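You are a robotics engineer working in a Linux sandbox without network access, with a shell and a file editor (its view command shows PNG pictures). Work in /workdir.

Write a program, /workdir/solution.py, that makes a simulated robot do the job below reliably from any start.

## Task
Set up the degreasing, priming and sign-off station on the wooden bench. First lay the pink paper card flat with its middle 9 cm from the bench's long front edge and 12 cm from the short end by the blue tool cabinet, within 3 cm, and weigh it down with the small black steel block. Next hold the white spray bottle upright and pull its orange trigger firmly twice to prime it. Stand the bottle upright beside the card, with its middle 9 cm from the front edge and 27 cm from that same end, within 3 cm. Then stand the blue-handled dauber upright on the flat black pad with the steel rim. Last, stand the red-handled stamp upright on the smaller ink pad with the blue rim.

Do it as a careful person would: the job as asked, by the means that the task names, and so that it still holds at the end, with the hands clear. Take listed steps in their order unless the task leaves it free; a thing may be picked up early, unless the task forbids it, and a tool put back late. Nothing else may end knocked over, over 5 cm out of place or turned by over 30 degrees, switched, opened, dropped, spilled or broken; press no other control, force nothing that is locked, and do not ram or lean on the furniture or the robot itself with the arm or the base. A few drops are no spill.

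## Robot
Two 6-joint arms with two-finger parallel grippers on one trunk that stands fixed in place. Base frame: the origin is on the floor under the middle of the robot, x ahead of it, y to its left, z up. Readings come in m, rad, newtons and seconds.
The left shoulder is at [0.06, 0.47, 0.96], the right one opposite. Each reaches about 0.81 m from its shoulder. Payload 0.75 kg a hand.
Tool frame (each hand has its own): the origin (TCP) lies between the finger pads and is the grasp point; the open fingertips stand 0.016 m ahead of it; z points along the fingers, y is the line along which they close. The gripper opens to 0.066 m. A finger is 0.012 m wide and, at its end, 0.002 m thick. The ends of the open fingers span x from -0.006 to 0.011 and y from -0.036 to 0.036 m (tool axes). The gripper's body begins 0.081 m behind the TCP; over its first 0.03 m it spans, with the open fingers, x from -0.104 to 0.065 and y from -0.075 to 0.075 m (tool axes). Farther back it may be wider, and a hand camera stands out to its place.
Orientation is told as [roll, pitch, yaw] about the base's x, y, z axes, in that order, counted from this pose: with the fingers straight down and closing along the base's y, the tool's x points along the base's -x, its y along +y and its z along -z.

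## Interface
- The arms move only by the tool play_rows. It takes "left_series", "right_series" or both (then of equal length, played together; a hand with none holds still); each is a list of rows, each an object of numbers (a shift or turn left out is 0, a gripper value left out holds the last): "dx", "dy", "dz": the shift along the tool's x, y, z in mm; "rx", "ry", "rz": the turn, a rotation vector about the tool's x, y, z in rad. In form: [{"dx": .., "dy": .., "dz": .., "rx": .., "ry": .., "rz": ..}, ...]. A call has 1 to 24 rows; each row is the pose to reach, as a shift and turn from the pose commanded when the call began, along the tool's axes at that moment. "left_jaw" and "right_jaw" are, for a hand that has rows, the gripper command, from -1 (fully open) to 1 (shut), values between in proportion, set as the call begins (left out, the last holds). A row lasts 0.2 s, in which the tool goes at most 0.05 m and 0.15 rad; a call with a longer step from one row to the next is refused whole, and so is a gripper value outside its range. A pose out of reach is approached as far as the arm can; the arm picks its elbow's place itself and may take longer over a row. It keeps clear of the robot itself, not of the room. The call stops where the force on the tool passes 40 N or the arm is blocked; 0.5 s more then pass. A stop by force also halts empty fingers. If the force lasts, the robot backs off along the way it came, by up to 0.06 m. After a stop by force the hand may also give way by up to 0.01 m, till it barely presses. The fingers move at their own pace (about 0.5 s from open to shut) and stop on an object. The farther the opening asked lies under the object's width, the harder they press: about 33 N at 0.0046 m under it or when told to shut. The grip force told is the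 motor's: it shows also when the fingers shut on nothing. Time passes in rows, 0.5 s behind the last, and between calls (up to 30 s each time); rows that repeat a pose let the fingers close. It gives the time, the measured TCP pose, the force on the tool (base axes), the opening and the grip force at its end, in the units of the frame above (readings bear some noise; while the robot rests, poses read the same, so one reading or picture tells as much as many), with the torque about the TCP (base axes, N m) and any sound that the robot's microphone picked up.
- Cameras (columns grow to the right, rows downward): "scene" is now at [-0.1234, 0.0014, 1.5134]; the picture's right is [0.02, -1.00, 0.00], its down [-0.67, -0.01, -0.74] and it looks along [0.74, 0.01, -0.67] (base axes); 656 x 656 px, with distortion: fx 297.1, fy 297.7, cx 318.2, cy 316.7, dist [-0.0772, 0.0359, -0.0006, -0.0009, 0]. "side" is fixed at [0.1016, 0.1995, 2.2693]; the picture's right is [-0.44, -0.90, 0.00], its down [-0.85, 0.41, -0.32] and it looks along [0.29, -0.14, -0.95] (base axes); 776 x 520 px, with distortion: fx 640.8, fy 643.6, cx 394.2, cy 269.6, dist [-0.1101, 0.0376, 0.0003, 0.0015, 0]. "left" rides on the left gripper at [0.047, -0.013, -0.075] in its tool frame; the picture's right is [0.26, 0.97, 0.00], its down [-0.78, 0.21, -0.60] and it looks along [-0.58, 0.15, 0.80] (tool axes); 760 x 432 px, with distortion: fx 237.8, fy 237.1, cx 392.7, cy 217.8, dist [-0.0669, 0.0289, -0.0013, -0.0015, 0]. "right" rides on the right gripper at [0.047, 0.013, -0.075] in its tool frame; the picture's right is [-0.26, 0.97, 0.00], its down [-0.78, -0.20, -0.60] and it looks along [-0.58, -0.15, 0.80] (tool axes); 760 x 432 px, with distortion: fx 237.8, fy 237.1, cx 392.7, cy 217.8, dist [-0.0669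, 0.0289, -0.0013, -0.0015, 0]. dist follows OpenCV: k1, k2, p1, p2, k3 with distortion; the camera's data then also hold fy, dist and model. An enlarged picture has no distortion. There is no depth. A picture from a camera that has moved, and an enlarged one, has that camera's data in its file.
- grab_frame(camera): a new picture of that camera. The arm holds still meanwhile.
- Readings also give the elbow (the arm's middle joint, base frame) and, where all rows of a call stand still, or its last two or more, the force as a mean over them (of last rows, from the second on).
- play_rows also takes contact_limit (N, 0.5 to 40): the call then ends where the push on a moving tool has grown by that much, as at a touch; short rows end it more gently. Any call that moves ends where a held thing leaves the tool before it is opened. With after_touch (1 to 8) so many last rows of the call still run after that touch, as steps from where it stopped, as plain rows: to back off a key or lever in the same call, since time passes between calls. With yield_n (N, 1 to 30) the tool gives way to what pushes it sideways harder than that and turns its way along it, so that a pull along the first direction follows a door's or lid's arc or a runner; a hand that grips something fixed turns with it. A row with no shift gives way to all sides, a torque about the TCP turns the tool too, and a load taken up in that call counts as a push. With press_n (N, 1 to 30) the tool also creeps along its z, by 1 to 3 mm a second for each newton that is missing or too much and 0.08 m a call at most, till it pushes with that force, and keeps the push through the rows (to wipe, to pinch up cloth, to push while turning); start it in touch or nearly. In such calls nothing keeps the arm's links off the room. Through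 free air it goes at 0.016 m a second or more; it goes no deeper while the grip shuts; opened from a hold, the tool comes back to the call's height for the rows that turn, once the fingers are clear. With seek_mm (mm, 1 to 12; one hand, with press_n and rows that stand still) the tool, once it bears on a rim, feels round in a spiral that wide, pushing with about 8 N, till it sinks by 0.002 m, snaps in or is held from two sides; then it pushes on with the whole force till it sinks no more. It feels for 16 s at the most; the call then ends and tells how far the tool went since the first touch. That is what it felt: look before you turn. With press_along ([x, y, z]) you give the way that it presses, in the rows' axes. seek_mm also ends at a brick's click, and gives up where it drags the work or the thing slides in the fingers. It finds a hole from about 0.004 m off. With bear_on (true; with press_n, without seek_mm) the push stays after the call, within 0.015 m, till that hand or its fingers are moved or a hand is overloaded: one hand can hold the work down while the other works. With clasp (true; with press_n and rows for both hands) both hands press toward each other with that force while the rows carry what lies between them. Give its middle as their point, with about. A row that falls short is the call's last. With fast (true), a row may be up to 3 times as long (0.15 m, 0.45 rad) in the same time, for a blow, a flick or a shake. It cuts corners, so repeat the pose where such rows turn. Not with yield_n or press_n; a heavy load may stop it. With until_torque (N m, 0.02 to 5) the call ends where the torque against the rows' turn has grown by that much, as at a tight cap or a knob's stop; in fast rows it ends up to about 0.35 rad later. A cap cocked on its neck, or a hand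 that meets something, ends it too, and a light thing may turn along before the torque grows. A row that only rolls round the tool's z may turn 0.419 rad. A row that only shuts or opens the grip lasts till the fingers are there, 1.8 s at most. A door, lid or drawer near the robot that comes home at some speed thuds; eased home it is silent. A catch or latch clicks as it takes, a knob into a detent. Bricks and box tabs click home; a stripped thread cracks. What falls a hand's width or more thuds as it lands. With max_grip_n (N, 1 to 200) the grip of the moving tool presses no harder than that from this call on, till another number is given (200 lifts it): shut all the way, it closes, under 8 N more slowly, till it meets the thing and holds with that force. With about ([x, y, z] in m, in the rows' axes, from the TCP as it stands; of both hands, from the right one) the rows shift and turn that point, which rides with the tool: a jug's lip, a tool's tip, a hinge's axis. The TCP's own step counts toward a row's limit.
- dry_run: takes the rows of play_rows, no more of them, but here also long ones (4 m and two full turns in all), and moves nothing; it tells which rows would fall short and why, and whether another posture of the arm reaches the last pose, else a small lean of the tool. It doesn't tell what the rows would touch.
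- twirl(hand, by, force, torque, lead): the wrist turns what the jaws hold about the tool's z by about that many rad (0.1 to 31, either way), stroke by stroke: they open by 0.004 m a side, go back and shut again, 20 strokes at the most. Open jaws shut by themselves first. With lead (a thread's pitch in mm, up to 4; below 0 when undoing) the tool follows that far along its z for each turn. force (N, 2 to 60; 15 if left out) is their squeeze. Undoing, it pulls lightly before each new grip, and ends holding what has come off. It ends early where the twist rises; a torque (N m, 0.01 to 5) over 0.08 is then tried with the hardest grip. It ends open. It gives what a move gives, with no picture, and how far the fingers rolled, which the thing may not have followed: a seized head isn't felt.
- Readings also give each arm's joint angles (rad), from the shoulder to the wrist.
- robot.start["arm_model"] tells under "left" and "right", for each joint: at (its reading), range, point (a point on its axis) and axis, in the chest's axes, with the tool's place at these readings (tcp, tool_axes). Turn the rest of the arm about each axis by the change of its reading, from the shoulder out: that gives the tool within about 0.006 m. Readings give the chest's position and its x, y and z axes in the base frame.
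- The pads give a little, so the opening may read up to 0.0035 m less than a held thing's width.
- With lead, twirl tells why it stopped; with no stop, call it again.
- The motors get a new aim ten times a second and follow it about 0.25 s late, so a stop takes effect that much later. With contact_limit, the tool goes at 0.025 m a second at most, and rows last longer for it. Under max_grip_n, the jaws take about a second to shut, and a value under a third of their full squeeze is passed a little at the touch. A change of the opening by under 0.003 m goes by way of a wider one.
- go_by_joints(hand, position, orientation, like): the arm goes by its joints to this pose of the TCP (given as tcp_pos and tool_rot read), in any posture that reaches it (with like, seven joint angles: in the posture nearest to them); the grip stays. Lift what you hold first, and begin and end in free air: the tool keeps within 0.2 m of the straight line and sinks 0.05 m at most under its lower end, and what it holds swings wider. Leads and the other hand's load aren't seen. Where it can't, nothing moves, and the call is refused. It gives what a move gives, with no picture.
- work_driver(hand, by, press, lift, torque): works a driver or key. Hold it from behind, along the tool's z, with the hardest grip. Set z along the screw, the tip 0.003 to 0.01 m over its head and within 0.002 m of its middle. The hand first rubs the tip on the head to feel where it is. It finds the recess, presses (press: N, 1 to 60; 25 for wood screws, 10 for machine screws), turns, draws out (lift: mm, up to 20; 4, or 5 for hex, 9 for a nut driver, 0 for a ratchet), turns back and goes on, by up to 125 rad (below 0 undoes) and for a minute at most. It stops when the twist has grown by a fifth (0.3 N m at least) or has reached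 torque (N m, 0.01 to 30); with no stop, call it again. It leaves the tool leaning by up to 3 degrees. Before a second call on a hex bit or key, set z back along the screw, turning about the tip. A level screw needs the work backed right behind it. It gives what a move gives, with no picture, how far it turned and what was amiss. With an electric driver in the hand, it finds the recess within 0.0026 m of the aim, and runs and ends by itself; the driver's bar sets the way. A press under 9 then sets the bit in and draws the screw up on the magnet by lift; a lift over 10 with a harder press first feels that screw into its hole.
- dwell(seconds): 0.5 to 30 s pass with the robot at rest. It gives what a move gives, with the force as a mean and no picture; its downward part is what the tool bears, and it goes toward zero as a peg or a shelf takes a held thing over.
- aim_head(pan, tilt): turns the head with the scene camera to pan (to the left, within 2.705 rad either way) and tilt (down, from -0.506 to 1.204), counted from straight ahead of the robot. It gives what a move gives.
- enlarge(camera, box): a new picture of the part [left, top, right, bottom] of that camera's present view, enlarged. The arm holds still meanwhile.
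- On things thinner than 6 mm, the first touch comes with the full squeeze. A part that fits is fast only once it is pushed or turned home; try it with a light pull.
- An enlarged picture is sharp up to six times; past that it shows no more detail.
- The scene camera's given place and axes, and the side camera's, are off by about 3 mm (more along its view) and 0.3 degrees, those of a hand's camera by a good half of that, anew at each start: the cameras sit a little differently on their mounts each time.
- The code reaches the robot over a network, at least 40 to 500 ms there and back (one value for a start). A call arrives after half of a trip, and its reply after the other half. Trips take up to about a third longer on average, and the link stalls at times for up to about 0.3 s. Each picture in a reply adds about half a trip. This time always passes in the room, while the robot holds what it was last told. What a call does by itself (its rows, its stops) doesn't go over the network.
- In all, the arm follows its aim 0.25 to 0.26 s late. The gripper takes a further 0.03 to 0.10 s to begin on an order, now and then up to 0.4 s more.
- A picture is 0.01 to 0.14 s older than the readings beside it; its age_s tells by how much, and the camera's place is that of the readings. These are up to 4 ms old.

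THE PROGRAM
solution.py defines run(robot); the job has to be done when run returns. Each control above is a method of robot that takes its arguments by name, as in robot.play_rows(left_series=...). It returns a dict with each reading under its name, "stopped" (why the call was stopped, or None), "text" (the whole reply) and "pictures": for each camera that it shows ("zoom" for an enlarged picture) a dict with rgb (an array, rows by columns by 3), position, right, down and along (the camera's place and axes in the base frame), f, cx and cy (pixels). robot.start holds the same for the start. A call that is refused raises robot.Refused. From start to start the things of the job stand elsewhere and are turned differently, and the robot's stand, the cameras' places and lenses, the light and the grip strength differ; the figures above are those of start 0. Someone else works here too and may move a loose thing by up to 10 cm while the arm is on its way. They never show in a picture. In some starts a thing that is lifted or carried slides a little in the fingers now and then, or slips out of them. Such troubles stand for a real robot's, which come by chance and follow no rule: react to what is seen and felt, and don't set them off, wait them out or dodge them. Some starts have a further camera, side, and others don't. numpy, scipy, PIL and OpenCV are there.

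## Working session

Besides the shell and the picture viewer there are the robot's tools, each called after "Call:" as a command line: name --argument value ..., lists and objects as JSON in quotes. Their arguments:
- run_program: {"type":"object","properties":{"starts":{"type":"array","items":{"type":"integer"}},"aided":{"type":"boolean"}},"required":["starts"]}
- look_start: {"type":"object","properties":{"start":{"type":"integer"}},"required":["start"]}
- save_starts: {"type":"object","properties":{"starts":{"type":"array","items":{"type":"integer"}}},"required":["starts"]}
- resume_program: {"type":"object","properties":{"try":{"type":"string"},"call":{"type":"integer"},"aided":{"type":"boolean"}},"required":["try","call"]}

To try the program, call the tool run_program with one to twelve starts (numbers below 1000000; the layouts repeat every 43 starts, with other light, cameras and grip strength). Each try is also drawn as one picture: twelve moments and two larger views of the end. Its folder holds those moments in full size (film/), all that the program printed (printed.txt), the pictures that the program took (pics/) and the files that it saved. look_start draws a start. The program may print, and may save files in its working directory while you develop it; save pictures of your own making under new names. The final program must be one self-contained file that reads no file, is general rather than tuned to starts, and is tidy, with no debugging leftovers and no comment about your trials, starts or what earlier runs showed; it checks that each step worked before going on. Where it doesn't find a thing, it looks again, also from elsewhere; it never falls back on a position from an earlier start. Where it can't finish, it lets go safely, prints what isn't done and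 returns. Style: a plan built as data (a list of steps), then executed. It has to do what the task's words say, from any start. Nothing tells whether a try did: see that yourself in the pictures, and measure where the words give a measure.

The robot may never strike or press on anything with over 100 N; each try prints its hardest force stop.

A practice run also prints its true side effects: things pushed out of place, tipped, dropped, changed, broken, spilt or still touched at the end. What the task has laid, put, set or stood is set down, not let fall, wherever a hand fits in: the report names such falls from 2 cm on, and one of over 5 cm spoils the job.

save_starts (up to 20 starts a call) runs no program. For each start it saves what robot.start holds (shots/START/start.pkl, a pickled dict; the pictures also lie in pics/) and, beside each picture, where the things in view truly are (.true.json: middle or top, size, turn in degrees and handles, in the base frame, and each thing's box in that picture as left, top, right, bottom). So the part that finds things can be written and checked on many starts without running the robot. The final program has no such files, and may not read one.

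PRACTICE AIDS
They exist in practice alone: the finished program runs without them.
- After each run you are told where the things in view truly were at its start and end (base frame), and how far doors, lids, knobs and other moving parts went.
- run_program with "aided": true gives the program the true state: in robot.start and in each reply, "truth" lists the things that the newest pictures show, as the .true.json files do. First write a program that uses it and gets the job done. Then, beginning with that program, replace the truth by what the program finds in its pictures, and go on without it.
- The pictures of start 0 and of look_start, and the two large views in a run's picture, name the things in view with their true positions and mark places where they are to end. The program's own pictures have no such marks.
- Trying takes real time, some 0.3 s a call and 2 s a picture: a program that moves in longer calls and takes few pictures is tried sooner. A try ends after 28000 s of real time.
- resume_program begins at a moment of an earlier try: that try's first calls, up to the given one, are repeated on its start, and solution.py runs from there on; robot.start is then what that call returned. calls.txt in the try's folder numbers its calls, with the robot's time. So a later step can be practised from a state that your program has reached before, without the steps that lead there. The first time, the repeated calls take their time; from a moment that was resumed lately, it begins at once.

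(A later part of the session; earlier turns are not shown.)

View /workdir/runs/045_start236/film.png

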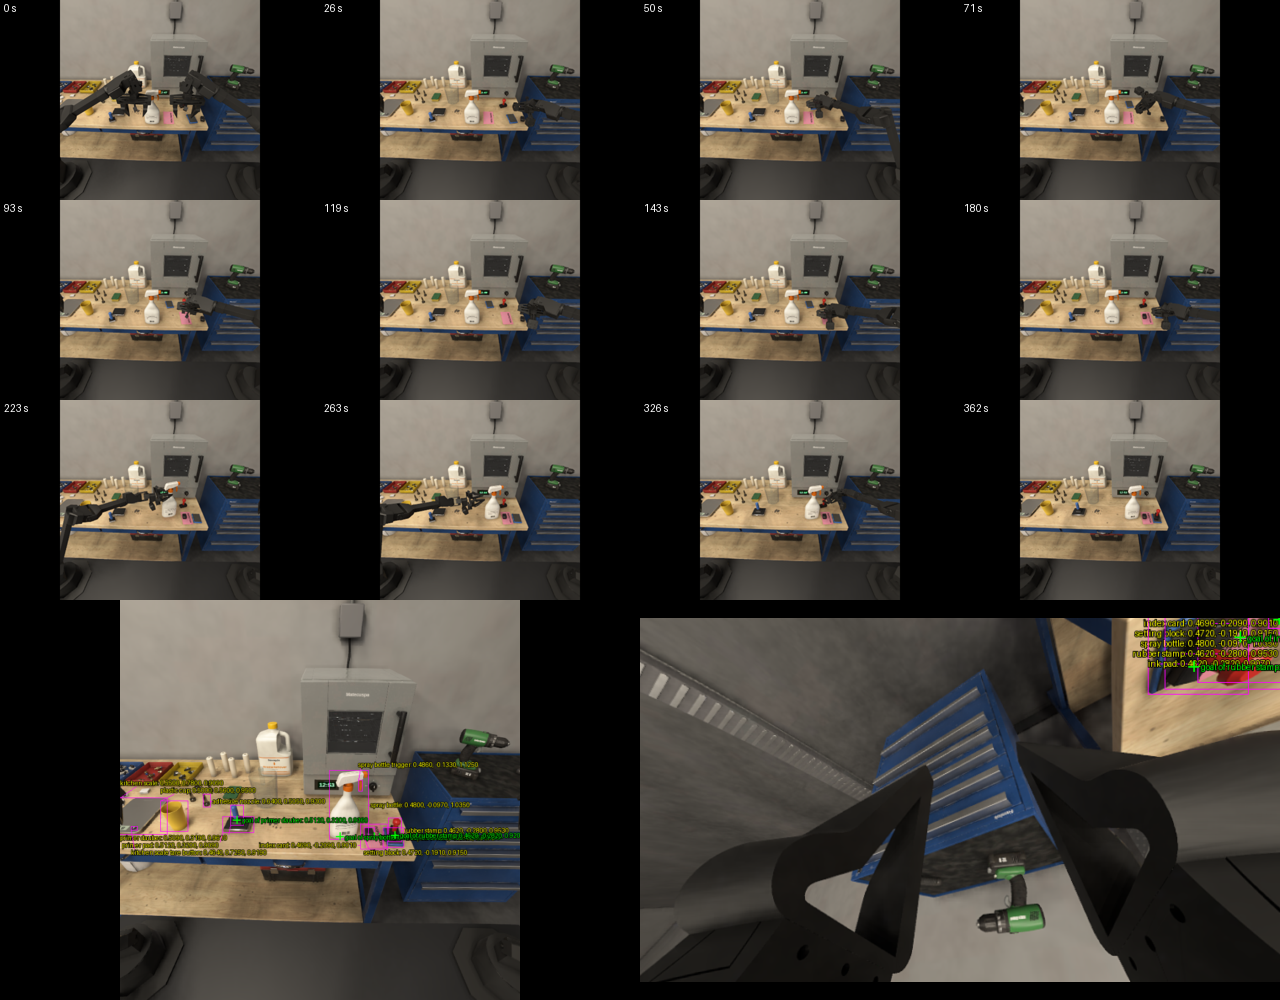

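Call:
run_program --starts '[238,239,240,241,242,243,244,245,246,247,248,249]' --aided false

```text
start 238: the program ran to its end; ended at 242 s after 150 calls; force stops 0; side effects: none; picture: runs/046_start238/film.png
truly, at the start (base frame, m): index card middle [0.389, -0.184, 0.901], turned -180.0 degrees; fitting bench top top [0.68, 0.85, 0.9], turned -90.0 degrees; setting block middle [0.42, -0.33, 0.912], turned 143.0 degrees; spray bottle middle [0.413, -0.007, 1.035], turned 90.0 degrees; spray bottle trigger middle [0.413, -0.043, 1.125], turned to -0.0 degrees (shut 0.0, open 20.0); primer dauber middle [0.349, 0.344, 0.942], turned 124.0 degrees; primer pad middle [0.403, 0.135, 0.909], turned 78.0 degrees; rubber stamp middle [0.495, -0.222, 0.939], turned 92.0 degrees; ink pad middle [0.579, -0.118, 0.907], turned -142.0 degrees; warming oven door middle [0.661, -0.134, 1.215], turned to 0.0 degrees (shut 0.0, open 110.0); measuring jug middle [0.63, 0.24, 0.972], turned 20.0 degrees; warming oven heat dial middle [0.644, -0.24, 0.972], turned to -0.0 degrees (shut 0.0, open 270.0)
truly, at the end (base frame, m): index card middle [0.406, -0.22, 0.901], turned 176.0 degrees; fitting bench top top [0.68, 0.85, 0.9], turned -90.0 degrees; setting block middle [0.409, -0.217, 0.915], turned 147.0 degrees; spray bottle middle [0.423, -0.077, 1.035], turned 88.0 degrees; spray bottle trigger middle [0.423, -0.113, 1.125], turned to -0.0 degrees (shut 0.0, open 20.0); primer dauber middle [0.404, 0.134, 0.961], turned 77.0 degrees; primer pad middle [0.403, 0.135, 0.909], turned 78.0 degrees; rubber stamp middle [0.582, -0.118, 0.953], turned 52.0 degrees; ink pad middle [0.58, -0.118, 0.907], turned -143.0 degrees; plastic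 cup middle [0.45, 0.56, 0.95], turned -180.0 degrees; kitchen scale tare button middle [0.414, 0.725, 0.919], slid to -0.0 (shut 0.0, open 0.002); adhesive nozzle middle [0.59, 0.505, 0.93], turned -180.0 degrees; kitchen scale middle [0.5, 0.78, 0.909], turned -90.0 degrees; adhesive nozzle middle [0.62, 0.585, 0.93], turned -180.0 degrees
truly, parts that move: spray bottle trigger turns from 0 (shut) to 20 (open) degrees: -0 at the start, -0 to 20 on the way, -0 at the end; warming oven door turns from 0 (shut) to 110 (open) degrees: 0 at the start, 0 to 0 on the way, 0 at the end; warming oven heat dial turns from 0 (shut) to 270 (open) degrees: -0 at the start, -0 to -0 on the way, -0 at the end; kitchen scale tare button slides from 0 (shut) to 2 (open) mm: -0 at the start, -0 to -0 on the way, -0 at the end; right fitting bench drawer slides from 0 (shut) to 465 (open) mm: 0 at the start, 0 to 0 on the way, 0 at the end
Planning anew: the card is not where it was.
Planning anew: the card is not where it was.
All steps are done.

start 239: the program ran to its end; ended at 261 s after 143 calls; force stops 0; side effects: none; picture: runs/046_start239/film.png
truly, at the start (base frame, m): index card middle [0.486, -0.182, 0.901], turned -180.0 degrees; fitting bench top top [0.78, 0.9, 0.9], turned -90.0 degrees; setting block middle [0.48, -0.27, 0.912], turned -180.0 degrees; spray bottle middle [0.499, 0.024, 1.035], turned 90.0 degrees; spray bottle trigger middle [0.499, -0.012, 1.125], turned to -0.0 degrees (shut 0.0, open 20.0); primer dauber middle [0.48, 0.445, 0.942], turned 56.0 degrees; primer pad middle [0.528, 0.226, 0.909], turned -30.0 degrees; rubber stamp middle [0.612, -0.116, 0.939], turned -176.0 degrees; ink pad middle [0.676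, -0.243, 0.907], turned -105.0 degrees
truly, at the end (base frame, m): index card middle [0.519, -0.179, 0.901], turned -180.0 degrees; fitting bench top top [0.78, 0.9, 0.9], turned -90.0 degrees; setting block middle [0.522, -0.177, 0.915], turned -178.0 degrees; spray bottle middle [0.525, -0.037, 1.035], turned 79.0 degrees; spray bottle trigger middle [0.519, -0.073, 1.125], turned to -0.0 degrees (shut 0.0, open 20.0); primer dauber middle [0.527, 0.224, 0.961], turned -25.0 degrees; primer pad middle [0.528, 0.226, 0.909], turned -30.0 degrees; rubber stamp middle [0.679, -0.242, 0.953], turned 163.0 degrees; ink pad middle [0.677, -0.242, 0.907], turned -106.0 degrees; plastic cup middle [0.55, 0.61, 0.95], turned -180.0 degrees; kitchen scale tare button middle [0.514, 0.775, 0.919], slid to -0.0 (shut 0.0, open 0.002)
truly, parts that move: spray bottle trigger turns from 0 (shut) to 20 (open) degrees: -0 at the start, -0 to 20 on the way, -0 at the end; kitchen scale tare button slides from 0 (shut) to 2 (open) mm: -0 at the start, -0 to -0 on the way, -0 at the end; warming oven heat dial turns from 0 (shut) to 270 (open) degrees: -0 at the start, -0 to -0 on the way, -0 at the end; warming oven door turns from 0 (shut) to 110 (open) degrees: 0 at the start, 0 to 0 on the way, 0 at the end; right fitting bench drawer slides from 0 (shut) to 465 (open) mm: 0 at the start, 0 to 0 on the way, 0 at the end
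All steps are done.

start 240: the program ran to its end; ended at 279 s after 168 calls; force stops 0; side effects: none; picture: runs/046_start240/film.png
truly, at the start (base frame, m): index card middle [0.446, -0.249, 0.901], turned 180.0 degrees; fitting bench top top [0.73, 0.75, 0.9], turned -90.0 degrees; setting block middle [0.479, -0.429, 0.912], turned -118.0 degrees; spray bottle middle [0.456, -0.095, 1.035], turned 90.0 degrees; spray bottle trigger middle [0.456, -0.131, 1.125], turned to -0.0 degrees (shut 0.0, open 20.0); primer dauber middle [0.413, 0.211, 0.942], turned 145.0 degrees; primer pad middle [0.419, 0.024, 0.909], turned 90.0 degrees; rubber stamp middle [0.547, -0.323, 0.939], turned 84.0 degrees; ink pad middle [0.638, -0.192, 0.907], turned 6.0 degrees; plastic cup middle [0.5, 0.46, 0.95], turned 180.0 degrees; kitchen scale tare button middle [0.464, 0.625, 0.919], slid to -0.0 (shut 0.0, open 0.002); adhesive nozzle middle [0.64, 0.405, 0.93], turned 180.0 degrees; kitchen scale middle [0.55, 0.68, 0.909], turned -90.0 degrees; adhesive nozzle middle [0.67, 0.485, 0.93], turned 180.0 degrees; sponge middle [0.7, 0.3, 0.916]; adhesive nozzle middle [0.745, 0.43, 0.93], turned 180.0 degrees
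truly, at the end (base frame, m): index card middle [0.46, -0.332, 0.901], turned 179.0 degrees; fitting bench top top [0.73, 0.75, 0.9], turned -90.0 degrees; setting block middle [0.462, -0.327, 0.915], turned -121.0 degrees; spray bottle middle [0.474, -0.186, 1.035], turned 100.0 degrees; spray bottle trigger middle [0.48, -0.222, 1.125], turned to -0.0 degrees (shut 0.0, open 20.0); primer dauber middle [0.416, 0.026, 0.961], turned 94.0 degrees; primer pad middle [0.419, 0.024, 0.909], turned 90.0 degrees; rubber stamp middle [0.639, -0.192, 0.953], turned 57.0 degrees; ink pad middle [0.639, -0.191, 0.907], turned 6.0 degrees; plastic cup middle [0.5, 0.46, 0.95], turned 180.0 degrees; kitchen scale tare button middle [0.464, 0.625, 0.919], slid to -0.0 (shut 0.0, open 0.002); kitchen scale middle [0.55, 0.68, 0.909], turned -90.0 degrees
truly, parts that move: spray bottle trigger turns from 0 (shut) to 20 (open) degrees: -0 at the start, -0 to 20 on the way, -0 at the end; kitchen scale tare button slides from 0 (shut) to 2 (open) mm: -0 at the start, -0 to -0 on the way, -0 at the end; warming oven door turns from 0 (shut) to 110 (open) degrees: 0 at the start, 0 to 0 on the way, 0 at the end; warming oven heat dial turns from 0 (shut) to 270 (open) degrees: -0 at the start, -0 to -0 on the way, -0 at the end; right fitting bench drawer slides from 0 (shut) to 465 (open) mm: 0 at the start, 0 to 0 on the way, 0 at the end
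All steps are done.

start 241: the program ran to its end; ended at 249 s after 165 calls; force stops 0; side effects: none; picture: runs/046_start241/film.png
truly, at the start (base frame, m): index card middle [0.438, -0.209, 0.901], turned 180.0 degrees; fitting bench top top [0.73, 0.85, 0.9], turned -90.0 degrees; setting block middle [0.43, -0.32, 0.912], turned 180.0 degrees; spray bottle middle [0.468, 0.036, 1.035], turned 90.0 degrees; spray bottle trigger middle [0.468, 0.0, 1.125], turned to -0.0 degrees (shut 0.0, open 20.0); primer dauber middle [0.451, 0.388, 0.942], turned 25.0 degrees; primer pad middle [0.459, 0.18, 0.909], turned -1.0 degrees; rubber stamp middle [0.437, -0.272, 0.939], turned 171.0 degrees; ink pad middle [0.648, -0.237, 0.907], turned 38.0 degrees; plastic cup middle [0.5, 0.56, 0.95], turned 180.0 degrees; adhesive nozzle middle [0.64, 0.505, 0.93], turned 180.0 degrees; kitchen scale tare button middle [0.464, 0.725, 0.919], slid to -0.0 (shut 0.0, open 0.002); adhesive nozzle middle [0.67, 0.585, 0.93], turned 180.0 degrees; sponge middle [0.7, 0.4, 0.916]; measuring jug middle [0.68, 0.24, 0.972], turned 20.0 degrees; warming oven door middle [0.711, -0.134, 1.215], turned to 0.0 degrees (shut 0.0, open 110.0)
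truly, at the end (base frame, m): index card middle [0.471, -0.235, 0.901], turned -180.0 degrees; fitting bench top top [0.73, 0.85, 0.9], turned -90.0 degrees; setting block middle [0.473, -0.236, 0.915], turned 150.0 degrees; spray bottle middle [0.472, -0.089, 1.035], turned 97.0 degrees; spray bottle trigger middle [0.477, -0.125, 1.125], turned to -0.0 degrees (shut 0.0, open 20.0); primer dauber middle [0.458, 0.179, 0.961], turned 0.0 degrees; primer pad middle [0.459, 0.18, 0.909], turned -1.0 degrees; rubber stamp middle [0.644, -0.234, 0.953], turned 177.0 degrees; ink pad middle [0.648, -0.237, 0.907], turned 38.0 degrees; plastic cup middle [0.5, 0.56, 0.95], turned 180.0 degrees; kitchen scale tare button middle [0.464, 0.725, 0.919], slid to -0.0 (shut 0.0, open 0.002); adhesive nozzle middle [0.64, 0.505, 0.93], turned 180.0 degrees; kitchen scale middle [0.55, 0.78, 0.909], turned -90.0 degrees
truly, parts that move: spray bottle trigger turns from 0 (shut) to 20 (open) degrees: -0 at the start, -0 to 20 on the way, -0 at the end; kitchen scale tare button slides from 0 (shut) to 2 (open) mm: -0 at the start, -0 to -0 on the way, -0 at the end; warming oven door turns from 0 (shut) to 110 (open) degrees: 0 at the start, 0 to 0 on the way, 0 at the end; warming oven heat dial turns from 0 (shut) to 270 (open) degrees: -0 at the start, -0 to -0 on the way, -0 at the end; right fitting bench drawer slides from 0 (shut) to 465 (open) mm: 0 at the start, 0 to 0 on the way, 0 at the end
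All steps are done.

start 242: the program ran to its end; ended at 280 s after 168 calls; force stops 0; side effects: none; picture: runs/046_start242/film.png
truly, at the start (base frame, m): index card middle [0.46, -0.158, 0.901], turned 180.0 degrees; fitting bench top top [0.73, 0.85, 0.9], turned -90.0 degrees; setting block middle [0.43, -0.32, 0.912], turned 180.0 degrees; spray bottle middle [0.416, 0.01, 1.035], turned 90.0 degrees; spray bottle trigger middle [0.416, -0.026, 1.125], turned to -0.0 degrees (shut 0.0, open 20.0); primer dauber middle [0.529, 0.324, 0.942], turned 52.0 degrees; primer pad middle [0.513, 0.117, 0.909], turned 92.0 degrees; rubber stamp middle [0.477, -0.245, 0.939], turned 106.0 degrees; ink pad middle [0.614, -0.142, 0.907], turned -60.0 degrees; warming oven door middle [0.711, -0.134, 1.215], turned to 0.0 degrees (shut 0.0, open 110.0); warming oven heat dial middle [0.694, -0.24, 0.972], turned to -0.0 degrees (shut 0.0, open 270.0)
truly, at the end (base frame, m): index card middle [0.469, -0.232, 0.901], turned -180.0 degrees; fitting bench top top [0.73, 0.85, 0.9], turned -90.0 degrees; setting block middle [0.474, -0.23, 0.915], turned -179.0 degrees; spray bottle middle [0.465, -0.067, 1.035], turned 97.0 degrees; spray bottle trigger middle [0.469, -0.103, 1.125], turned to -0.0 degrees (shut 0.0, open 20.0); primer dauber middle [0.51, 0.116, 0.961], turned 71.0 degrees; primer pad middle [0.513, 0.117, 0.909], turned 92.0 degrees; rubber stamp middle [0.615, -0.141, 0.953], turned 110.0 degrees; ink pad middle [0.615, -0.142, 0.907], turned -61.0 degrees; plastic cup middle [0.5, 0.56, 0.95], turned 180.0 degrees; kitchen scale tare button middle [0.464, 0.725, 0.919], slid to -0.0 (shut 0.0, open 0.002); adhesive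 nozzle middle [0.64, 0.505, 0.93], turned 180.0 degrees; kitchen scale middle [0.55, 0.78, 0.909], turned -90.0 degrees
truly, parts that move: spray bottle trigger turns from 0 (shut) to 20 (open) degrees: -0 at the start, -0 to 20 on the way, -0 at the end; warming oven door turns from 0 (shut) to 110 (open) degrees: 0 at the start, 0 to 0 on the way, 0 at the end; warming oven heat dial turns from 0 (shut) to 270 (open) degrees: -0 at the start, -0 to -0 on the way, -0 at the end; kitchen scale tare button slides from 0 (shut) to 2 (open) mm: -0 at the start, -0 to -0 on the way, -0 at the end; right fitting bench drawer slides from 0 (shut) to 465 (open) mm: 0 at the start, 0 to 0 on the way, 0 at the end
All steps are done.

start 243: the program ran to its end; ended at 229 s after 151 calls; force stops 0; side effects: none; picture: runs/046_start243/film.png
truly, at the start (base frame, m): index card middle [0.38, -0.103, 0.901], turned -180.0 degrees; fitting bench top top [0.68, 0.85, 0.9], turned -90.0 degrees; setting block middle [0.382, -0.334, 0.912], turned 91.0 degrees; spray bottle middle [0.393, 0.057, 1.035], turned 90.0 degrees; spray bottle trigger middle [0.393, 0.021, 1.125], turned to -0.0 degrees (shut 0.0, open 20.0); primer dauber middle [0.348, 0.299, 0.942], turned 15.0 degrees; primer pad middle [0.423, 0.168, 0.909], turned 180.0 degrees; rubber stamp middle [0.447, -0.293, 0.939], turned -130.0 degrees; ink pad middle [0.601, -0.146, 0.907], turned 103.0 degrees; warming oven door middle [0.661, -0.134, 1.215], turned to 0.0 degrees (shut 0.0, open 110.0); warming oven heat dial middle [0.644, -0.24, 0.972], turned to -0.0 degrees (shut 0.0, open 270.0); measuring jug middle [0.63, 0.24, 0.972], turned 20.0 degrees
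truly, at the end (base frame, m): index card middle [0.433, -0.216, 0.901], turned -178.0 degrees; fitting bench top top [0.68, 0.85, 0.9], turned -90.0 degrees; setting block middle [0.434, -0.216, 0.915], turned 92.0 degrees; spray bottle middle [0.416, -0.063, 1.035], turned 102.0 degrees; spray bottle trigger middle [0.423, -0.099, 1.125], turned to -0.0 degrees (shut 0.0, open 20.0); primer dauber middle [0.424, 0.162, 0.961], turned -11.0 degrees; primer pad middle [0.423, 0.168, 0.909], turned 180.0 degrees; rubber stamp middle [0.604, -0.147, 0.953], turned -85.0 degrees; ink pad middle [0.601, -0.146, 0.907], turned 103.0 degrees; plastic cup middle [0.45, 0.56, 0.95], turned -180.0 degrees; kitchen scale tare button middle [0.414, 0.725, 0.919], slid to -0.0 (shut 0.0, open 0.002); adhesive nozzle middle [0.59, 0.505, 0.93], turned -180.0 degrees; kitchen scale middle [0.5, 0.78, 0.909], turned -90.0 degrees; adhesive nozzle middle [0.62, 0.585, 0.93], turned -180.0 degrees
truly, parts that move: spray bottle trigger turns from 0 (shut) to 20 (open) degrees: -0 at the start, -0 to 20 on the way, -0 at the end; warming oven door turns from 0 (shut) to 110 (open) degrees: 0 at the start, 0 to 0 on the way, 0 at the end; warming oven heat dial turns from 0 (shut) to 270 (open) degrees: -0 at the start, -0 to -0 on the way, -0 at the end; kitchen scale tare button slides from 0 (shut) to 2 (open) mm: -0 at the start, -0 to -0 on the way, -0 at the end; right fitting bench drawer slides from 0 (shut) to 465 (open) mm: 0 at the start, 0 to 0 on the way, 0 at the end
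Planning anew: the card is not where it was.
Planning anew: the card is not where it was.
All steps are done.

start 244: the program ran to its end; ended at 220 s after 150 calls; force stops 0; side effects: none; picture: runs/046_start244/film.png
truly, at the start (base frame, m): index card middle [0.491, -0.191, 0.901], turned 180.0 degrees; fitting bench top top [0.78, 0.85, 0.9], turned -90.0 degrees; setting block middle [0.51, -0.329, 0.912], turned -107.0 degrees; spray bottle middle [0.526, 0.032, 1.035], turned 90.0 degrees; spray bottle trigger middle [0.526, -0.004, 1.125], turned to -0.0 degrees (shut 0.0, open 20.0); primer dauber middle [0.58, 0.381, 0.942], turned -3.0 degrees; primer pad middle [0.471, 0.183, 0.909], turned -177.0 degrees; rubber stamp middle [0.721, -0.269, 0.939], turned 16.0 degrees; ink pad middle [0.643, -0.174, 0.907], turned -65.0 degrees
truly, at the end (base frame, m): index card middle [0.522, -0.227, 0.901], turned 179.0 degrees; fitting bench top top [0.78, 0.85, 0.9], turned -90.0 degrees; setting block middle [0.523, -0.227, 0.915], turned -91.0 degrees; spray bottle middle [0.517, -0.074, 1.035], turned 87.0 degrees; spray bottle trigger middle [0.515, -0.11, 1.125], turned to -0.0 degrees (shut 0.0, open 20.0); primer dauber middle [0.47, 0.179, 0.961], turned 3.0 degrees; primer pad middle [0.471, 0.183, 0.909], turned -177.0 degrees; rubber stamp middle [0.645, -0.174, 0.953], turned 14.0 degrees; ink pad middle [0.643, -0.174, 0.907], turned -65.0 degrees; plastic cup middle [0.55, 0.56, 0.95], turned 180.0 degrees; kitchen scale tare button middle [0.514, 0.725, 0.919], slid to -0.0 (shut 0.0, open 0.002)
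truly, parts that move: spray bottle trigger turns from 0 (shut) to 20 (open) degrees: -0 at the start, -0 to 20 on the way, -0 at the end; kitchen scale tare button slides from 0 (shut) to 2 (open) mm: -0 at the start, -0 to -0 on the way, -0 at the end; right fitting bench drawer slides from 0 (shut) to 465 (open) mm: 0 at the start, 0 to 0 on the way, 0 at the end; warming oven heat dial turns from 0 (shut) to 270 (open) degrees: -0 at the start, -0 to -0 on the way, -0 at the end; warming oven door turns from 0 (shut) to 110 (open) degrees: 0 at the start, 0 to 0 on the way, 0 at the end
All steps are done.

start 245: the program ran to its end; ended at 214 s after 161 calls; force stops 0; side effects: none; picture: runs/046_start245/film.png
truly, at the start (base frame, m): index card middle [0.385, -0.146, 0.901], turned -180.0 degrees; fitting bench top top [0.68, 0.85, 0.9], turned -90.0 degrees; setting block middle [0.389, -0.336, 0.912], turned 173.0 degrees; spray bottle middle [0.37, -0.028, 1.035], turned 90.0 degrees; spray bottle trigger middle [0.37, -0.064, 1.125], turned to -0.0 degrees (shut 0.0, open 20.0); primer dauber middle [0.372, 0.323, 0.942], turned 106.0 degrees; primer pad middle [0.373, 0.152, 0.909], turned 99.0 degrees; rubber stamp middle [0.594, -0.323, 0.939], turned -176.0 degrees; ink pad middle [0.622, -0.18, 0.907], turned 85.0 degrees; warming oven door middle [0.661, -0.134, 1.215], turned to 0.0 degrees (shut 0.0, open 110.0); warming oven heat dial middle [0.644, -0.24, 0.972], turned to -0.0 degrees (shut 0.0, open 270.0); measuring jug middle [0.63, 0.24, 0.972], turned 20.0 degrees
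truly, at the end (base frame, m): index card middle [0.422, -0.231, 0.901], turned 179.0 degrees; fitting bench top top [0.68, 0.85, 0.9], turned -90.0 degrees; setting block middle [0.422, -0.23, 0.915], turned -180.0 degrees; spray bottle middle [0.422, -0.082, 1.035], turned 95.0 degrees; spray bottle trigger middle [0.425, -0.118, 1.125], turned to -0.0 degrees (shut 0.0, open 20.0); primer dauber middle [0.371, 0.148, 0.961], turned 98.0 degrees; primer pad middle [0.373, 0.152, 0.909], turned 99.0 degrees; rubber stamp middle [0.616, -0.179, 0.953], turned -165.0 degrees; ink pad middle [0.622, -0.18, 0.907], turned 85.0 degrees; plastic cup middle [0.45, 0.56, 0.95], turned -180.0 degrees; kitchen scale tare button middle [0.414, 0.725, 0.919], slid to -0.0 (shut 0.0, open 0.002); adhesive nozzle middle [0.59, 0.505, 0.93], turned -180.0 degrees; kitchen scale middle [0.5, 0.78, 0.909], turned -90.0 degrees; adhesive nozzle middle [0.62, 0.585, 0.93], turned -180.0 degrees
truly, parts that move: spray bottle trigger turns from 0 (shut) to 20 (open) degrees: -0 at the start, -0 to 20 on the way, -0 at the end; warming oven door turns from 0 (shut) to 110 (open) degrees: 0 at the start, 0 to 0 on the way, 0 at the end; warming oven heat dial turns from 0 (shut) to 270 (open) degrees: -0 at the start, -0 to -0 on the way, -0 at the end; kitchen scale tare button slides from 0 (shut) to 2 (open) mm: -0 at the start, -0 to -0 on the way, -0 at the end; right fitting bench drawer slides from 0 (shut) to 465 (open) mm: 0 at the start, 0 to 0 on the way, 0 at the end
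All steps are done.

start 246: the program ran to its end; ended at 246 s after 174 calls; force stops 0; side effects: spray tipped; picture: runs/046_start246/film.png
truly, at the start (base frame, m): index card middle [0.43, -0.243, 0.901], turned -180.0 degrees; fitting bench top top [0.73, 0.75, 0.9], turned -90.0 degrees; setting block middle [0.419, -0.429, 0.912], turned -149.0 degrees; spray bottle middle [0.404, -0.086, 1.035], turned 90.0 degrees; spray bottle trigger middle [0.404, -0.122, 1.125], turned to -0.0 degrees (shut 0.0, open 20.0); primer dauber middle [0.442, 0.313, 0.942], turned -180.0 degrees; primer pad middle [0.492, 0.078, 0.909], turned -43.0 degrees; rubber stamp middle [0.527, -0.38, 0.939], turned 61.0 degrees; ink pad middle [0.616, -0.198, 0.907], turned 54.0 degrees; plastic cup middle [0.5, 0.46, 0.95], turned -180.0 degrees; kitchen scale tare button middle [0.464, 0.625, 0.919], slid to -0.0 (shut 0.0, open 0.002); adhesive nozzle middle [0.64, 0.405, 0.93], turned -180.0 degrees; kitchen scale middle [0.55, 0.68, 0.909], turned -90.0 degrees; adhesive nozzle middle [0.67, 0.485, 0.93], turned -180.0 degrees; sponge middle [0.7, 0.3, 0.916]; adhesive nozzle middle [0.745, 0.43, 0.93], turned -180.0 degrees
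truly, at the end (base frame, m): index card middle [0.474, -0.309, 0.901], turned -180.0 degrees; fitting bench top top [0.73, 0.75, 0.9], turned -90.0 degrees; setting block middle [0.477, -0.306, 0.915], turned -119.0 degrees; spray bottle middle [0.517, -0.13, 0.927], turned 104.0 degrees; spray bottle trigger middle [0.614, -0.143, 0.925], turned to -0.0 degrees (shut 0.0, open 20.0); primer dauber middle [0.442, 0.313, 0.942], turned -180.0 degrees; primer pad middle [0.492, 0.078, 0.909], turned -43.0 degrees; rubber stamp middle [0.583, -0.387, 0.939], turned 64.0 degrees; ink pad middle [0.616, -0.198, 0.907], turned 54.0 degrees; kitchen scale tare button middle [0.464, 0.625, 0.919], slid to -0.0 (shut 0.0, open 0.002); plastic cup middle [0.5, 0.46, 0.95], turned -180.0 degrees; kitchen scale middle [0.55, 0.68, 0.909], turned -90.0 degrees
truly, parts that move: spray bottle trigger turns from 0 (shut) to 20 (open) degrees: -0 at the start, -0 to 20 on the way, -0 at the end; kitchen scale tare button slides from 0 (shut) to 2 (open) mm: -0 at the start, -0 to -0 on the way, -0 at the end; warming oven door turns from 0 (shut) to 110 (open) degrees: 0 at the start, 0 to 0 on the way, -0 at the end; warming oven heat dial turns from 0 (shut) to 270 (open) degrees: -0 at the start, -0 to -0 on the way, -0 at the end; right fitting bench drawer slides from 0 (shut) to 465 (open) mm: 0 at the start, 0 to 0 on the way, 0 at the end
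Planning anew: the card is not where it was.
Planning anew: the card is not where it was.
Setback: the bottle is no longer at its place.
Setback: the bottle is no longer at its place.
Setback: the bottle is no longer at its place.
Planning anew: the bottle is not where it was.
Planning anew: the bottle is not where it was.
Planning anew: the bottle is not where it was.
Planning anew: the bottle is not where it was.
Planning anew: the bottle is not where it was.
Setback: the bottle is no longer at its place.
Stopping: there were too many setbacks.
Not done: hold the bottle upright and pull its trigger twice; stand the bottle beside the card; stand the dauber on the primer pad; stand the stamp on the ink pad.

start 247: the program ran to its end; ended at 279 s after 167 calls; force stops 0; side effects: none; picture: runs/046_start247/film.png
truly, at the start (base frame, m): index card middle [0.442, -0.096, 0.901], turned 180.0 degrees; fitting bench top top [0.73, 0.85, 0.9], turned -90.0 degrees; setting block middle [0.433, -0.326, 0.912], turned -17.0 degrees; spray bottle middle [0.448, 0.052, 1.035], turned 90.0 degrees; spray bottle trigger middle [0.448, 0.016, 1.125], turned to -0.0 degrees (shut 0.0, open 20.0); primer dauber middle [0.406, 0.371, 0.942], turned -20.0 degrees; primer pad middle [0.438, 0.254, 0.909], turned 7.0 degrees; rubber stamp middle [0.48, -0.209, 0.939], turned 170.0 degrees; ink pad middle [0.637, -0.169, 0.907], turned -8.0 degrees
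truly, at the end (base frame, m): index card middle [0.468, -0.232, 0.901], turned -179.0 degrees; fitting bench top top [0.73, 0.85, 0.9], turned -90.0 degrees; setting block middle [0.47, -0.233, 0.915], turned 1.0 degrees; spray bottle middle [0.471, -0.083, 1.035], turned 83.0 degrees; spray bottle trigger middle [0.466, -0.119, 1.125], turned to -0.0 degrees (shut 0.0, open 20.0); primer dauber middle [0.439, 0.254, 0.961], turned -5.0 degrees; primer pad middle [0.438, 0.254, 0.909], turned 7.0 degrees; rubber stamp middle [0.638, -0.167, 0.953], turned 169.0 degrees; ink pad middle [0.638, -0.168, 0.907], turned -8.0 degrees; plastic cup middle [0.5, 0.56, 0.95], turned 180.0 degrees; kitchen scale tare button middle [0.464, 0.725, 0.919], slid to -0.0 (shut 0.0, open 0.002); kitchen scale middle [0.55, 0.78, 0.909], turned -90.0 degrees; adhesive nozzle middle [0.64, 0.505, 0.93], turned 180.0 degrees
truly, parts that move: spray bottle trigger turns from 0 (shut) to 20 (open) degrees: -0 at the start, -0 to 20 on the way, -0 at the end; kitchen scale tare button slides from 0 (shut) to 2 (open) mm: -0 at the start, -0 to -0 on the way, -0 at the end; warming oven heat dial turns from 0 (shut) to 270 (open) degrees: -0 at the start, -0 to -0 on the way, -0 at the end; warming oven door turns from 0 (shut) to 110 (open) degrees: 0 at the start, 0 to 0 on the way, 0 at the end; right fitting bench drawer slides from 0 (shut) to 465 (open) mm: 0 at the start, 0 to 0 on the way, 0 at the end
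All steps are done.

start 248: the program ran to its end; ended at 221 s after 152 calls; force stops 0; side effects: none; picture: runs/046_start248/film.png
truly, at the start (base frame, m): index card middle [0.388, -0.142, 0.901], turned 180.0 degrees; fitting bench top top [0.68, 0.85, 0.9], turned -90.0 degrees; setting block middle [0.397, -0.333, 0.912], turned 149.0 degrees; spray bottle middle [0.43, -0.028, 1.035], turned 90.0 degrees; spray bottle trigger middle [0.43, -0.064, 1.125], turned to -0.0 degrees (shut 0.0, open 20.0); primer dauber middle [0.489, 0.389, 0.942], turned -93.0 degrees; primer pad middle [0.449, 0.218, 0.909], turned -47.0 degrees; rubber stamp middle [0.545, -0.288, 0.939], turned 106.0 degrees; ink pad middle [0.54, -0.094, 0.907], turned -147.0 degrees; warming oven door middle [0.661, -0.134, 1.215], turned to 0.0 degrees (shut 0.0, open 110.0); warming oven heat dial middle [0.644, -0.24, 0.972], turned to -0.0 degrees (shut 0.0, open 270.0); measuring jug middle [0.63, 0.24, 0.972], turned 20.0 degrees
truly, at the end (base frame, m): index card middle [0.42, -0.23, 0.901], turned 178.0 degrees; fitting bench top top [0.68, 0.85, 0.9], turned -90.0 degrees; setting block middle [0.423, -0.228, 0.915], turned 149.0 degrees; spray bottle middle [0.415, -0.076, 1.035], turned 94.0 degrees; spray bottle trigger middle [0.417, -0.112, 1.125], turned to -0.0 degrees (shut 0.0, open 20.0); primer dauber middle [0.447, 0.215, 0.961], turned -58.0 degrees; primer pad middle [0.449, 0.218, 0.909], turned -47.0 degrees; rubber stamp middle [0.539, -0.092, 0.953], turned 147.0 degrees; ink pad middle [0.54, -0.094, 0.907], turned -147.0 degrees; plastic cup middle [0.45, 0.56, 0.95], turned 180.0 degrees; kitchen scale tare button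 middle [0.414, 0.725, 0.919], slid to -0.0 (shut 0.0, open 0.002); adhesive nozzle middle [0.59, 0.505, 0.93], turned 180.0 degrees; kitchen scale middle [0.5, 0.78, 0.909], turned -90.0 degrees; adhesive nozzle middle [0.62, 0.585, 0.93], turned 180.0 degrees
truly, parts that move: spray bottle trigger turns from 0 (shut) to 20 (open) degrees: -0 at the start, -0 to 20 on the way, -0 at the end; warming oven door turns from 0 (shut) to 110 (open) degrees: 0 at the start, 0 to 0 on the way, 0 at the end; warming oven heat dial turns from 0 (shut) to 270 (open) degrees: -0 at the start, -0 to -0 on the way, -0 at the end; kitchen scale tare button slides from 0 (shut) to 2 (open) mm: -0 at the start, -0 to -0 on the way, -0 at the end; right fitting bench drawer slides from 0 (shut) to 465 (open) mm: 0 at the start, 0 to 0 on the way, 0 at the end
Planning anew: the card is not where it was.
Planning anew: the card is not where it was.
Planning anew: the ink pad is not where it was.
All steps are done.

start 249: the program ran to its end; ended at 245 s after 144 calls; force stops 0; side effects: none; picture: runs/046_start249/film.png
truly, at the start (base frame, m): index card middle [0.429, -0.249, 0.901], turned -180.0 degrees; fitting bench top top [0.73, 0.85, 0.9], turned -90.0 degrees; setting block middle [0.404, -0.326, 0.912], turned -87.0 degrees; spray bottle middle [0.411, -0.034, 1.035], turned 90.0 degrees; spray bottle trigger middle [0.411, -0.07, 1.125], turned to -0.0 degrees (shut 0.0, open 20.0); primer dauber middle [0.478, 0.397, 0.942], turned -159.0 degrees; primer pad middle [0.436, 0.135, 0.909], turned -123.0 degrees; rubber stamp middle [0.592, -0.32, 0.939], turned 140.0 degrees; ink pad middle [0.666, -0.196, 0.907], turned 36.0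 degrees; warming oven door middle [0.711, -0.134, 1.215], turned to 0.0 degrees (shut 0.0, open 110.0); warming oven heat dial middle [0.694, -0.24, 0.972], turned to -0.0 degrees (shut 0.0, open 270.0)
truly, at the end (base frame, m): index card middle [0.472, -0.233, 0.901], turned 180.0 degrees; fitting bench top top [0.73, 0.85, 0.9], turned -90.0 degrees; setting block middle [0.474, -0.231, 0.915], turned -92.0 degrees; spray bottle middle [0.473, -0.077, 1.035], turned 86.0 degrees; spray bottle trigger middle [0.471, -0.113, 1.125], turned to -0.0 degrees (shut 0.0, open 20.0); primer dauber middle [0.436, 0.135, 0.961], turned -141.0 degrees; primer pad middle [0.436, 0.135, 0.909], turned -123.0 degrees; rubber stamp middle [0.658, -0.195, 0.953], turned 55.0 degrees; ink pad middle [0.666, -0.196, 0.907], turned 36.0 degrees; plastic cup middle [0.5, 0.56, 0.95], turned -180.0 degrees; kitchen scale tare button middle [0.464, 0.725, 0.919], slid to -0.0 (shut 0.0, open 0.002); kitchen scale middle [0.55, 0.78, 0.909], turned -90.0 degrees; adhesive nozzle middle [0.64, 0.505, 0.93], turned -180.0 degrees
truly, parts that move: spray bottle trigger turns from 0 (shut) to 20 (open) degrees: -0 at the start, -0 to 20 on the way, -0 at the end; warming oven door turns from 0 (shut) to 110 (open) degrees: 0 at the start, 0 to 0 on the way, 0 at the end; warming oven heat dial turns from 0 (shut) to 270 (open) degrees: -0 at the start, -0 to -0 on the way, -0 at the end; kitchen scale tare button slides from 0 (shut) to 2 (open) mm: -0 at the start, -0 to -0 on the way, -0 at the end; right fitting bench drawer slides from 0 (shut) to 465 (open) mm: 0 at the start, 0 to 0 on the way, 0 at the end
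All steps are done.
```

View /workdir/runs/046_start246/film.png

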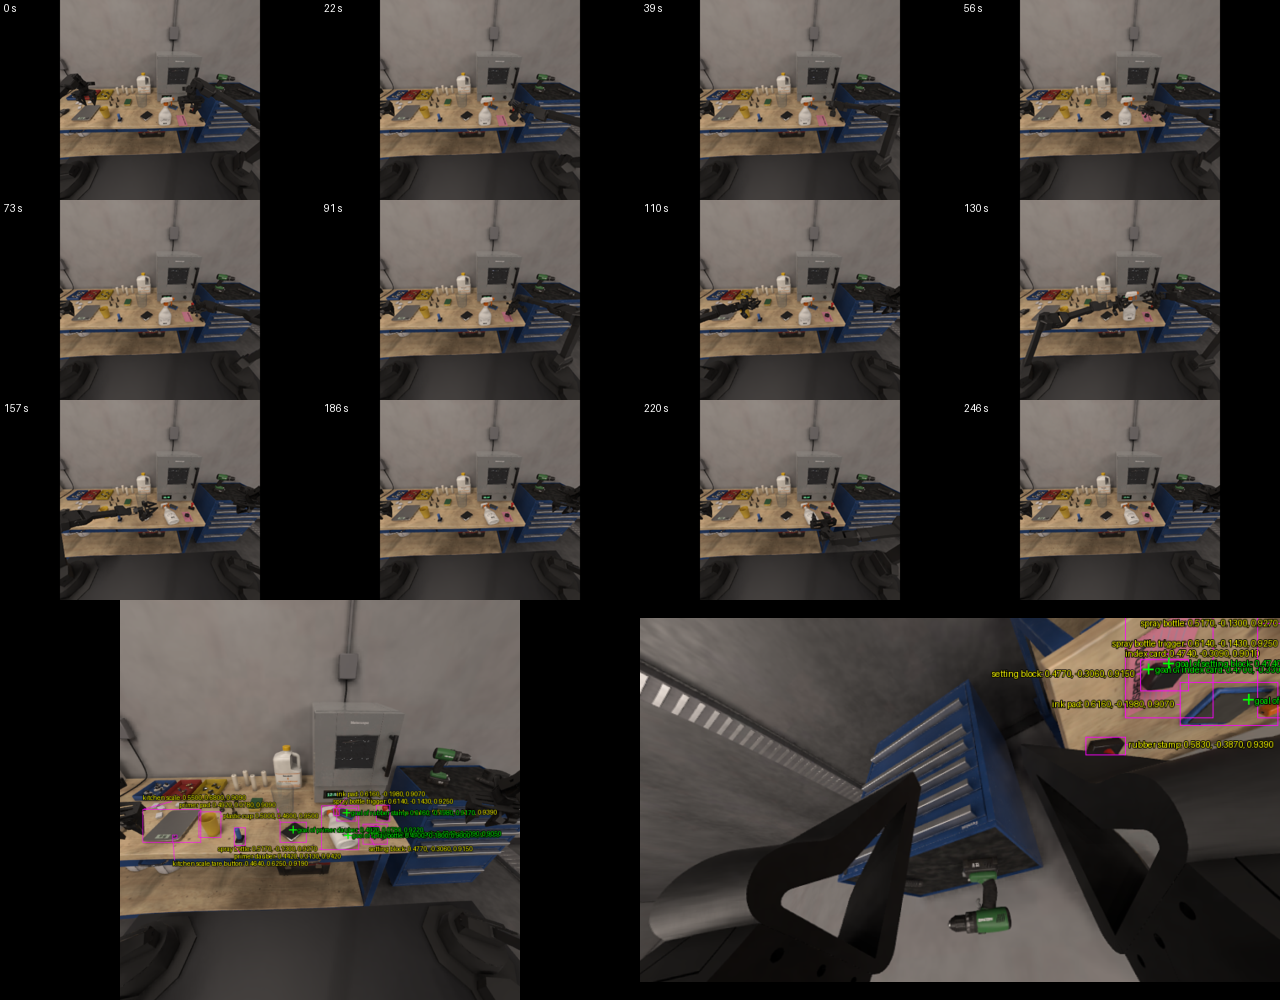

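```bash
cd /workdir/runs/046_start246; cut -c1-130 calls.txt | sed -n 55,125p; ls pics | grep png | tr '\n' ' '; cat /workdir/dev/mont.py
```

```text
55 80.0 s play_rows
56 80.0 s grab_frame
57 82.2 s play_rows
58 82.3 s grab_frame
59 83.9 s play_rows
60 83.9 s grab_frame
61 85.4 s play_rows
62 86.3 s play_rows
63 87.5 s play_rows
64 87.5 s grab_frame
65 89.4 s play_rows
66 89.5 s grab_frame
67 91.3 s play_rows
68 91.3 s grab_frame
69 92.8 s play_rows
70 94.6 s play_rows
71 96.4 s play_rows
72 98.2 s play_rows
73 98.2 s grab_frame
74 102.9 s play_rows
75 103.8 s play_rows
76 103.9 s grab_frame
77 107.1 s play_rows
78 109.9 s play_rows
79 109.9 s grab_frame
80 113.3 s play_rows
81 113.4 s grab_frame
82 113.9 s enlarge
83 116.1 s play_rows
84 116.1 s enlarge
85 116.3 s grab_frame
86 117.8 s play_rows
87 117.8 s grab_frame
88 118.9 s play_rows
89 119.9 s play_rows
90 121.6 s play_rows
91 122.6 s play_rows
92 124.0 s play_rows
93 128.3 s play_rows
94 128.3 s grab_frame
95 130.0 s play_rows
96 130.1 s grab_frame
97 131.7 s play_rows
98 132.7 s play_rows
99 132.7 s grab_frame
100 133.7 s play_rows
101 133.8 s grab_frame
102 135.2 s play_rows
103 137.0 s play_rows
104 137.9 s play_rows
105 138.0 s grab_frame
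106 139.0 s play_rows
107 139.0 s grab_frame
108 140.4 s play_rows
109 142.2 s play_rows
110 143.6 s play_rows
111 147.8 s play_rows
112 150.1 s play_rows
113 151.9 s play_rows
114 153.0 s play_rows
115 154.8 s play_rows
116 154.8 s enlarge
117 157.1 s play_rows
118 162.1 s play_rows
119 162.2 s enlarge
120 162.3 s enlarge
121 162.4 s enlarge
122 162.5 s enlarge
123 167.3 s play_rows
124 172.2 s play_rows
125 175.5 s play_rows
000_left.png 000_right.png 000_scene.png 000_side.png 004_zoom.png 005_zoom.png 006_zoom.png 007_zoom.png 008_zoom.png 011_right.png 015_right.png 017_right.png 020_right.png 022_right.png 027_right.png 029_right.png 035_right.png 041_right.png 043_right.png 044_zoom.png 047_right.png 049_right.png 052_right.png 054_right.png 059_right.png 061_right.png 065_right.png 069_right.png 071_right.png 073_right.png 078_right.png 080_right.png 083_right.png 089_right.png 093_left.png 097_left.png 099_left.png 100_zoom.png 103_zoom.png 104_left.png 106_left.png 114_right.png 117_right.png 120_right.png 122_right.png 127_right.png 129_right.png 139_zoom.png 143_zoom.png 144_zoom.png 145_zoom.png 146_zoom.png 151_right.png 152_zoom.png 154_zoom.png 159_zoom.png 160_zoom.png 161_zoom.png 162_zoom.png 166_right.png 167_zoom.png 168_zoom.png 173_zoom.png 174_zoom.png 175_zoom.png 176_zoom.png 179_right.png 180_zoom.png 183_right.png 184_zoom.png 185_zoom.png 187_right.png 188_zoom.png 189_zoom.png 191_right.png 192_zoom.png 193_zoom.png 195_right.png 196_zoom.png 198_zoom.png 200_right.png 201_zoom.png 202_zoom.png import sys,cv2,numpy as np
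out,cols,w=sys.argv[1],int(sys.argv[2]),int(sys.argv[3])
ims=[cv2.imread(f) for f in sys.argv[4:]]
names=sys.argv[4:]
ims=[cv2.resize(i,(w,int(i.shape[0]*w/i.shape[1])),interpolation=cv2.INTER_AREA if w<i.shape[1] else cv2.INTER_CUBIC) for i in ims]
for i,n in zip(ims,names): cv2.putText(i,n.split('/')[-1][:-4],(4,14),0,0.45,(0,255,255),1)
rows=[]
for k in range(0,len(ims),cols):
    r=ims[k:k+cols]; h=max(i.shape[0] for i in r)
    r=[np.vstack([i,np.zeros((h-i.shape[0],w,3),np.uint8)]) for i in r]+[np.zeros((h,w,3),np.uint8)]*(cols-len(r))
    rows.append(np.hstack(r))
cv2.imwrite(out,np.vstack(rows))
```

```bash
cd /workdir/runs/046_start246/pics; python3 /workdir/dev/mont.py /workdir/m.png 3 520 099_left.png 104_left.png 106_left.png 114_right.png 117_right.png 120_right.png 122_right.png 127_right.png 129_right.png 100_zoom.png 103_zoom.png 139_zoom.png; cat /workdir/dev/x8.py | head -40; ls /workdir/dev/x*.py; head -c 600 /workdir/dev/x7.py; sed -n 113,116p ../calls.txt; head -3 ../calls.txt
```

```text
def _away(room, pad):
    place = pad.pose.p + np.array([0.055, 0.025, 0.0])
    drag(room, pad, choose_move(room, pad, goals_about(place, [pad.pose.yaw], (0.01, 0.02)), DRAGS))
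    pad.home = None; _G['away'] = True
    clear_hands(room); room.take_stock()
_st = Step("test: pad away", _away, lambda room, pad: _G.get('away', False), ("ink pad",)); _wrap(_st)
PLAN.insert(0, _st)
_next=next_step
def next_step(room):
    s=_next(room); room.finished=room.finished[1:]; return s
/workdir/dev/x1.py
/workdir/dev/x2.py
/workdir/dev/x3.py
/workdir/dev/x4.py
/workdir/dev/x5.py
/workdir/dev/x6.py
/workdir/dev/x7.py
/workdir/dev/x8.py
/workdir/dev/x9.py

def _away(room, stamp):
    place = room.bench.apply([0.18, 0.36, 0])
    shift(room, stamp, choose_move(room, stamp, goals_about(place, stamp.pose.yaw + np.array([-.5, 0, .5]), (0.01, 0.02))))
    _G['away'] = True
_st = Step("test: stamp away", _away, lambda room, stamp: _G.get('away', False), ("stamp",)); _wrap(_st)
PLAN.insert(3, _st)
113 151.9 s play_rows
114 153.0 s play_rows
115 154.8 s play_rows
116 154.8 s enlarge
1 1.8 s play_rows
2 6.0 s play_rows
3 6.0 s enlarge
```

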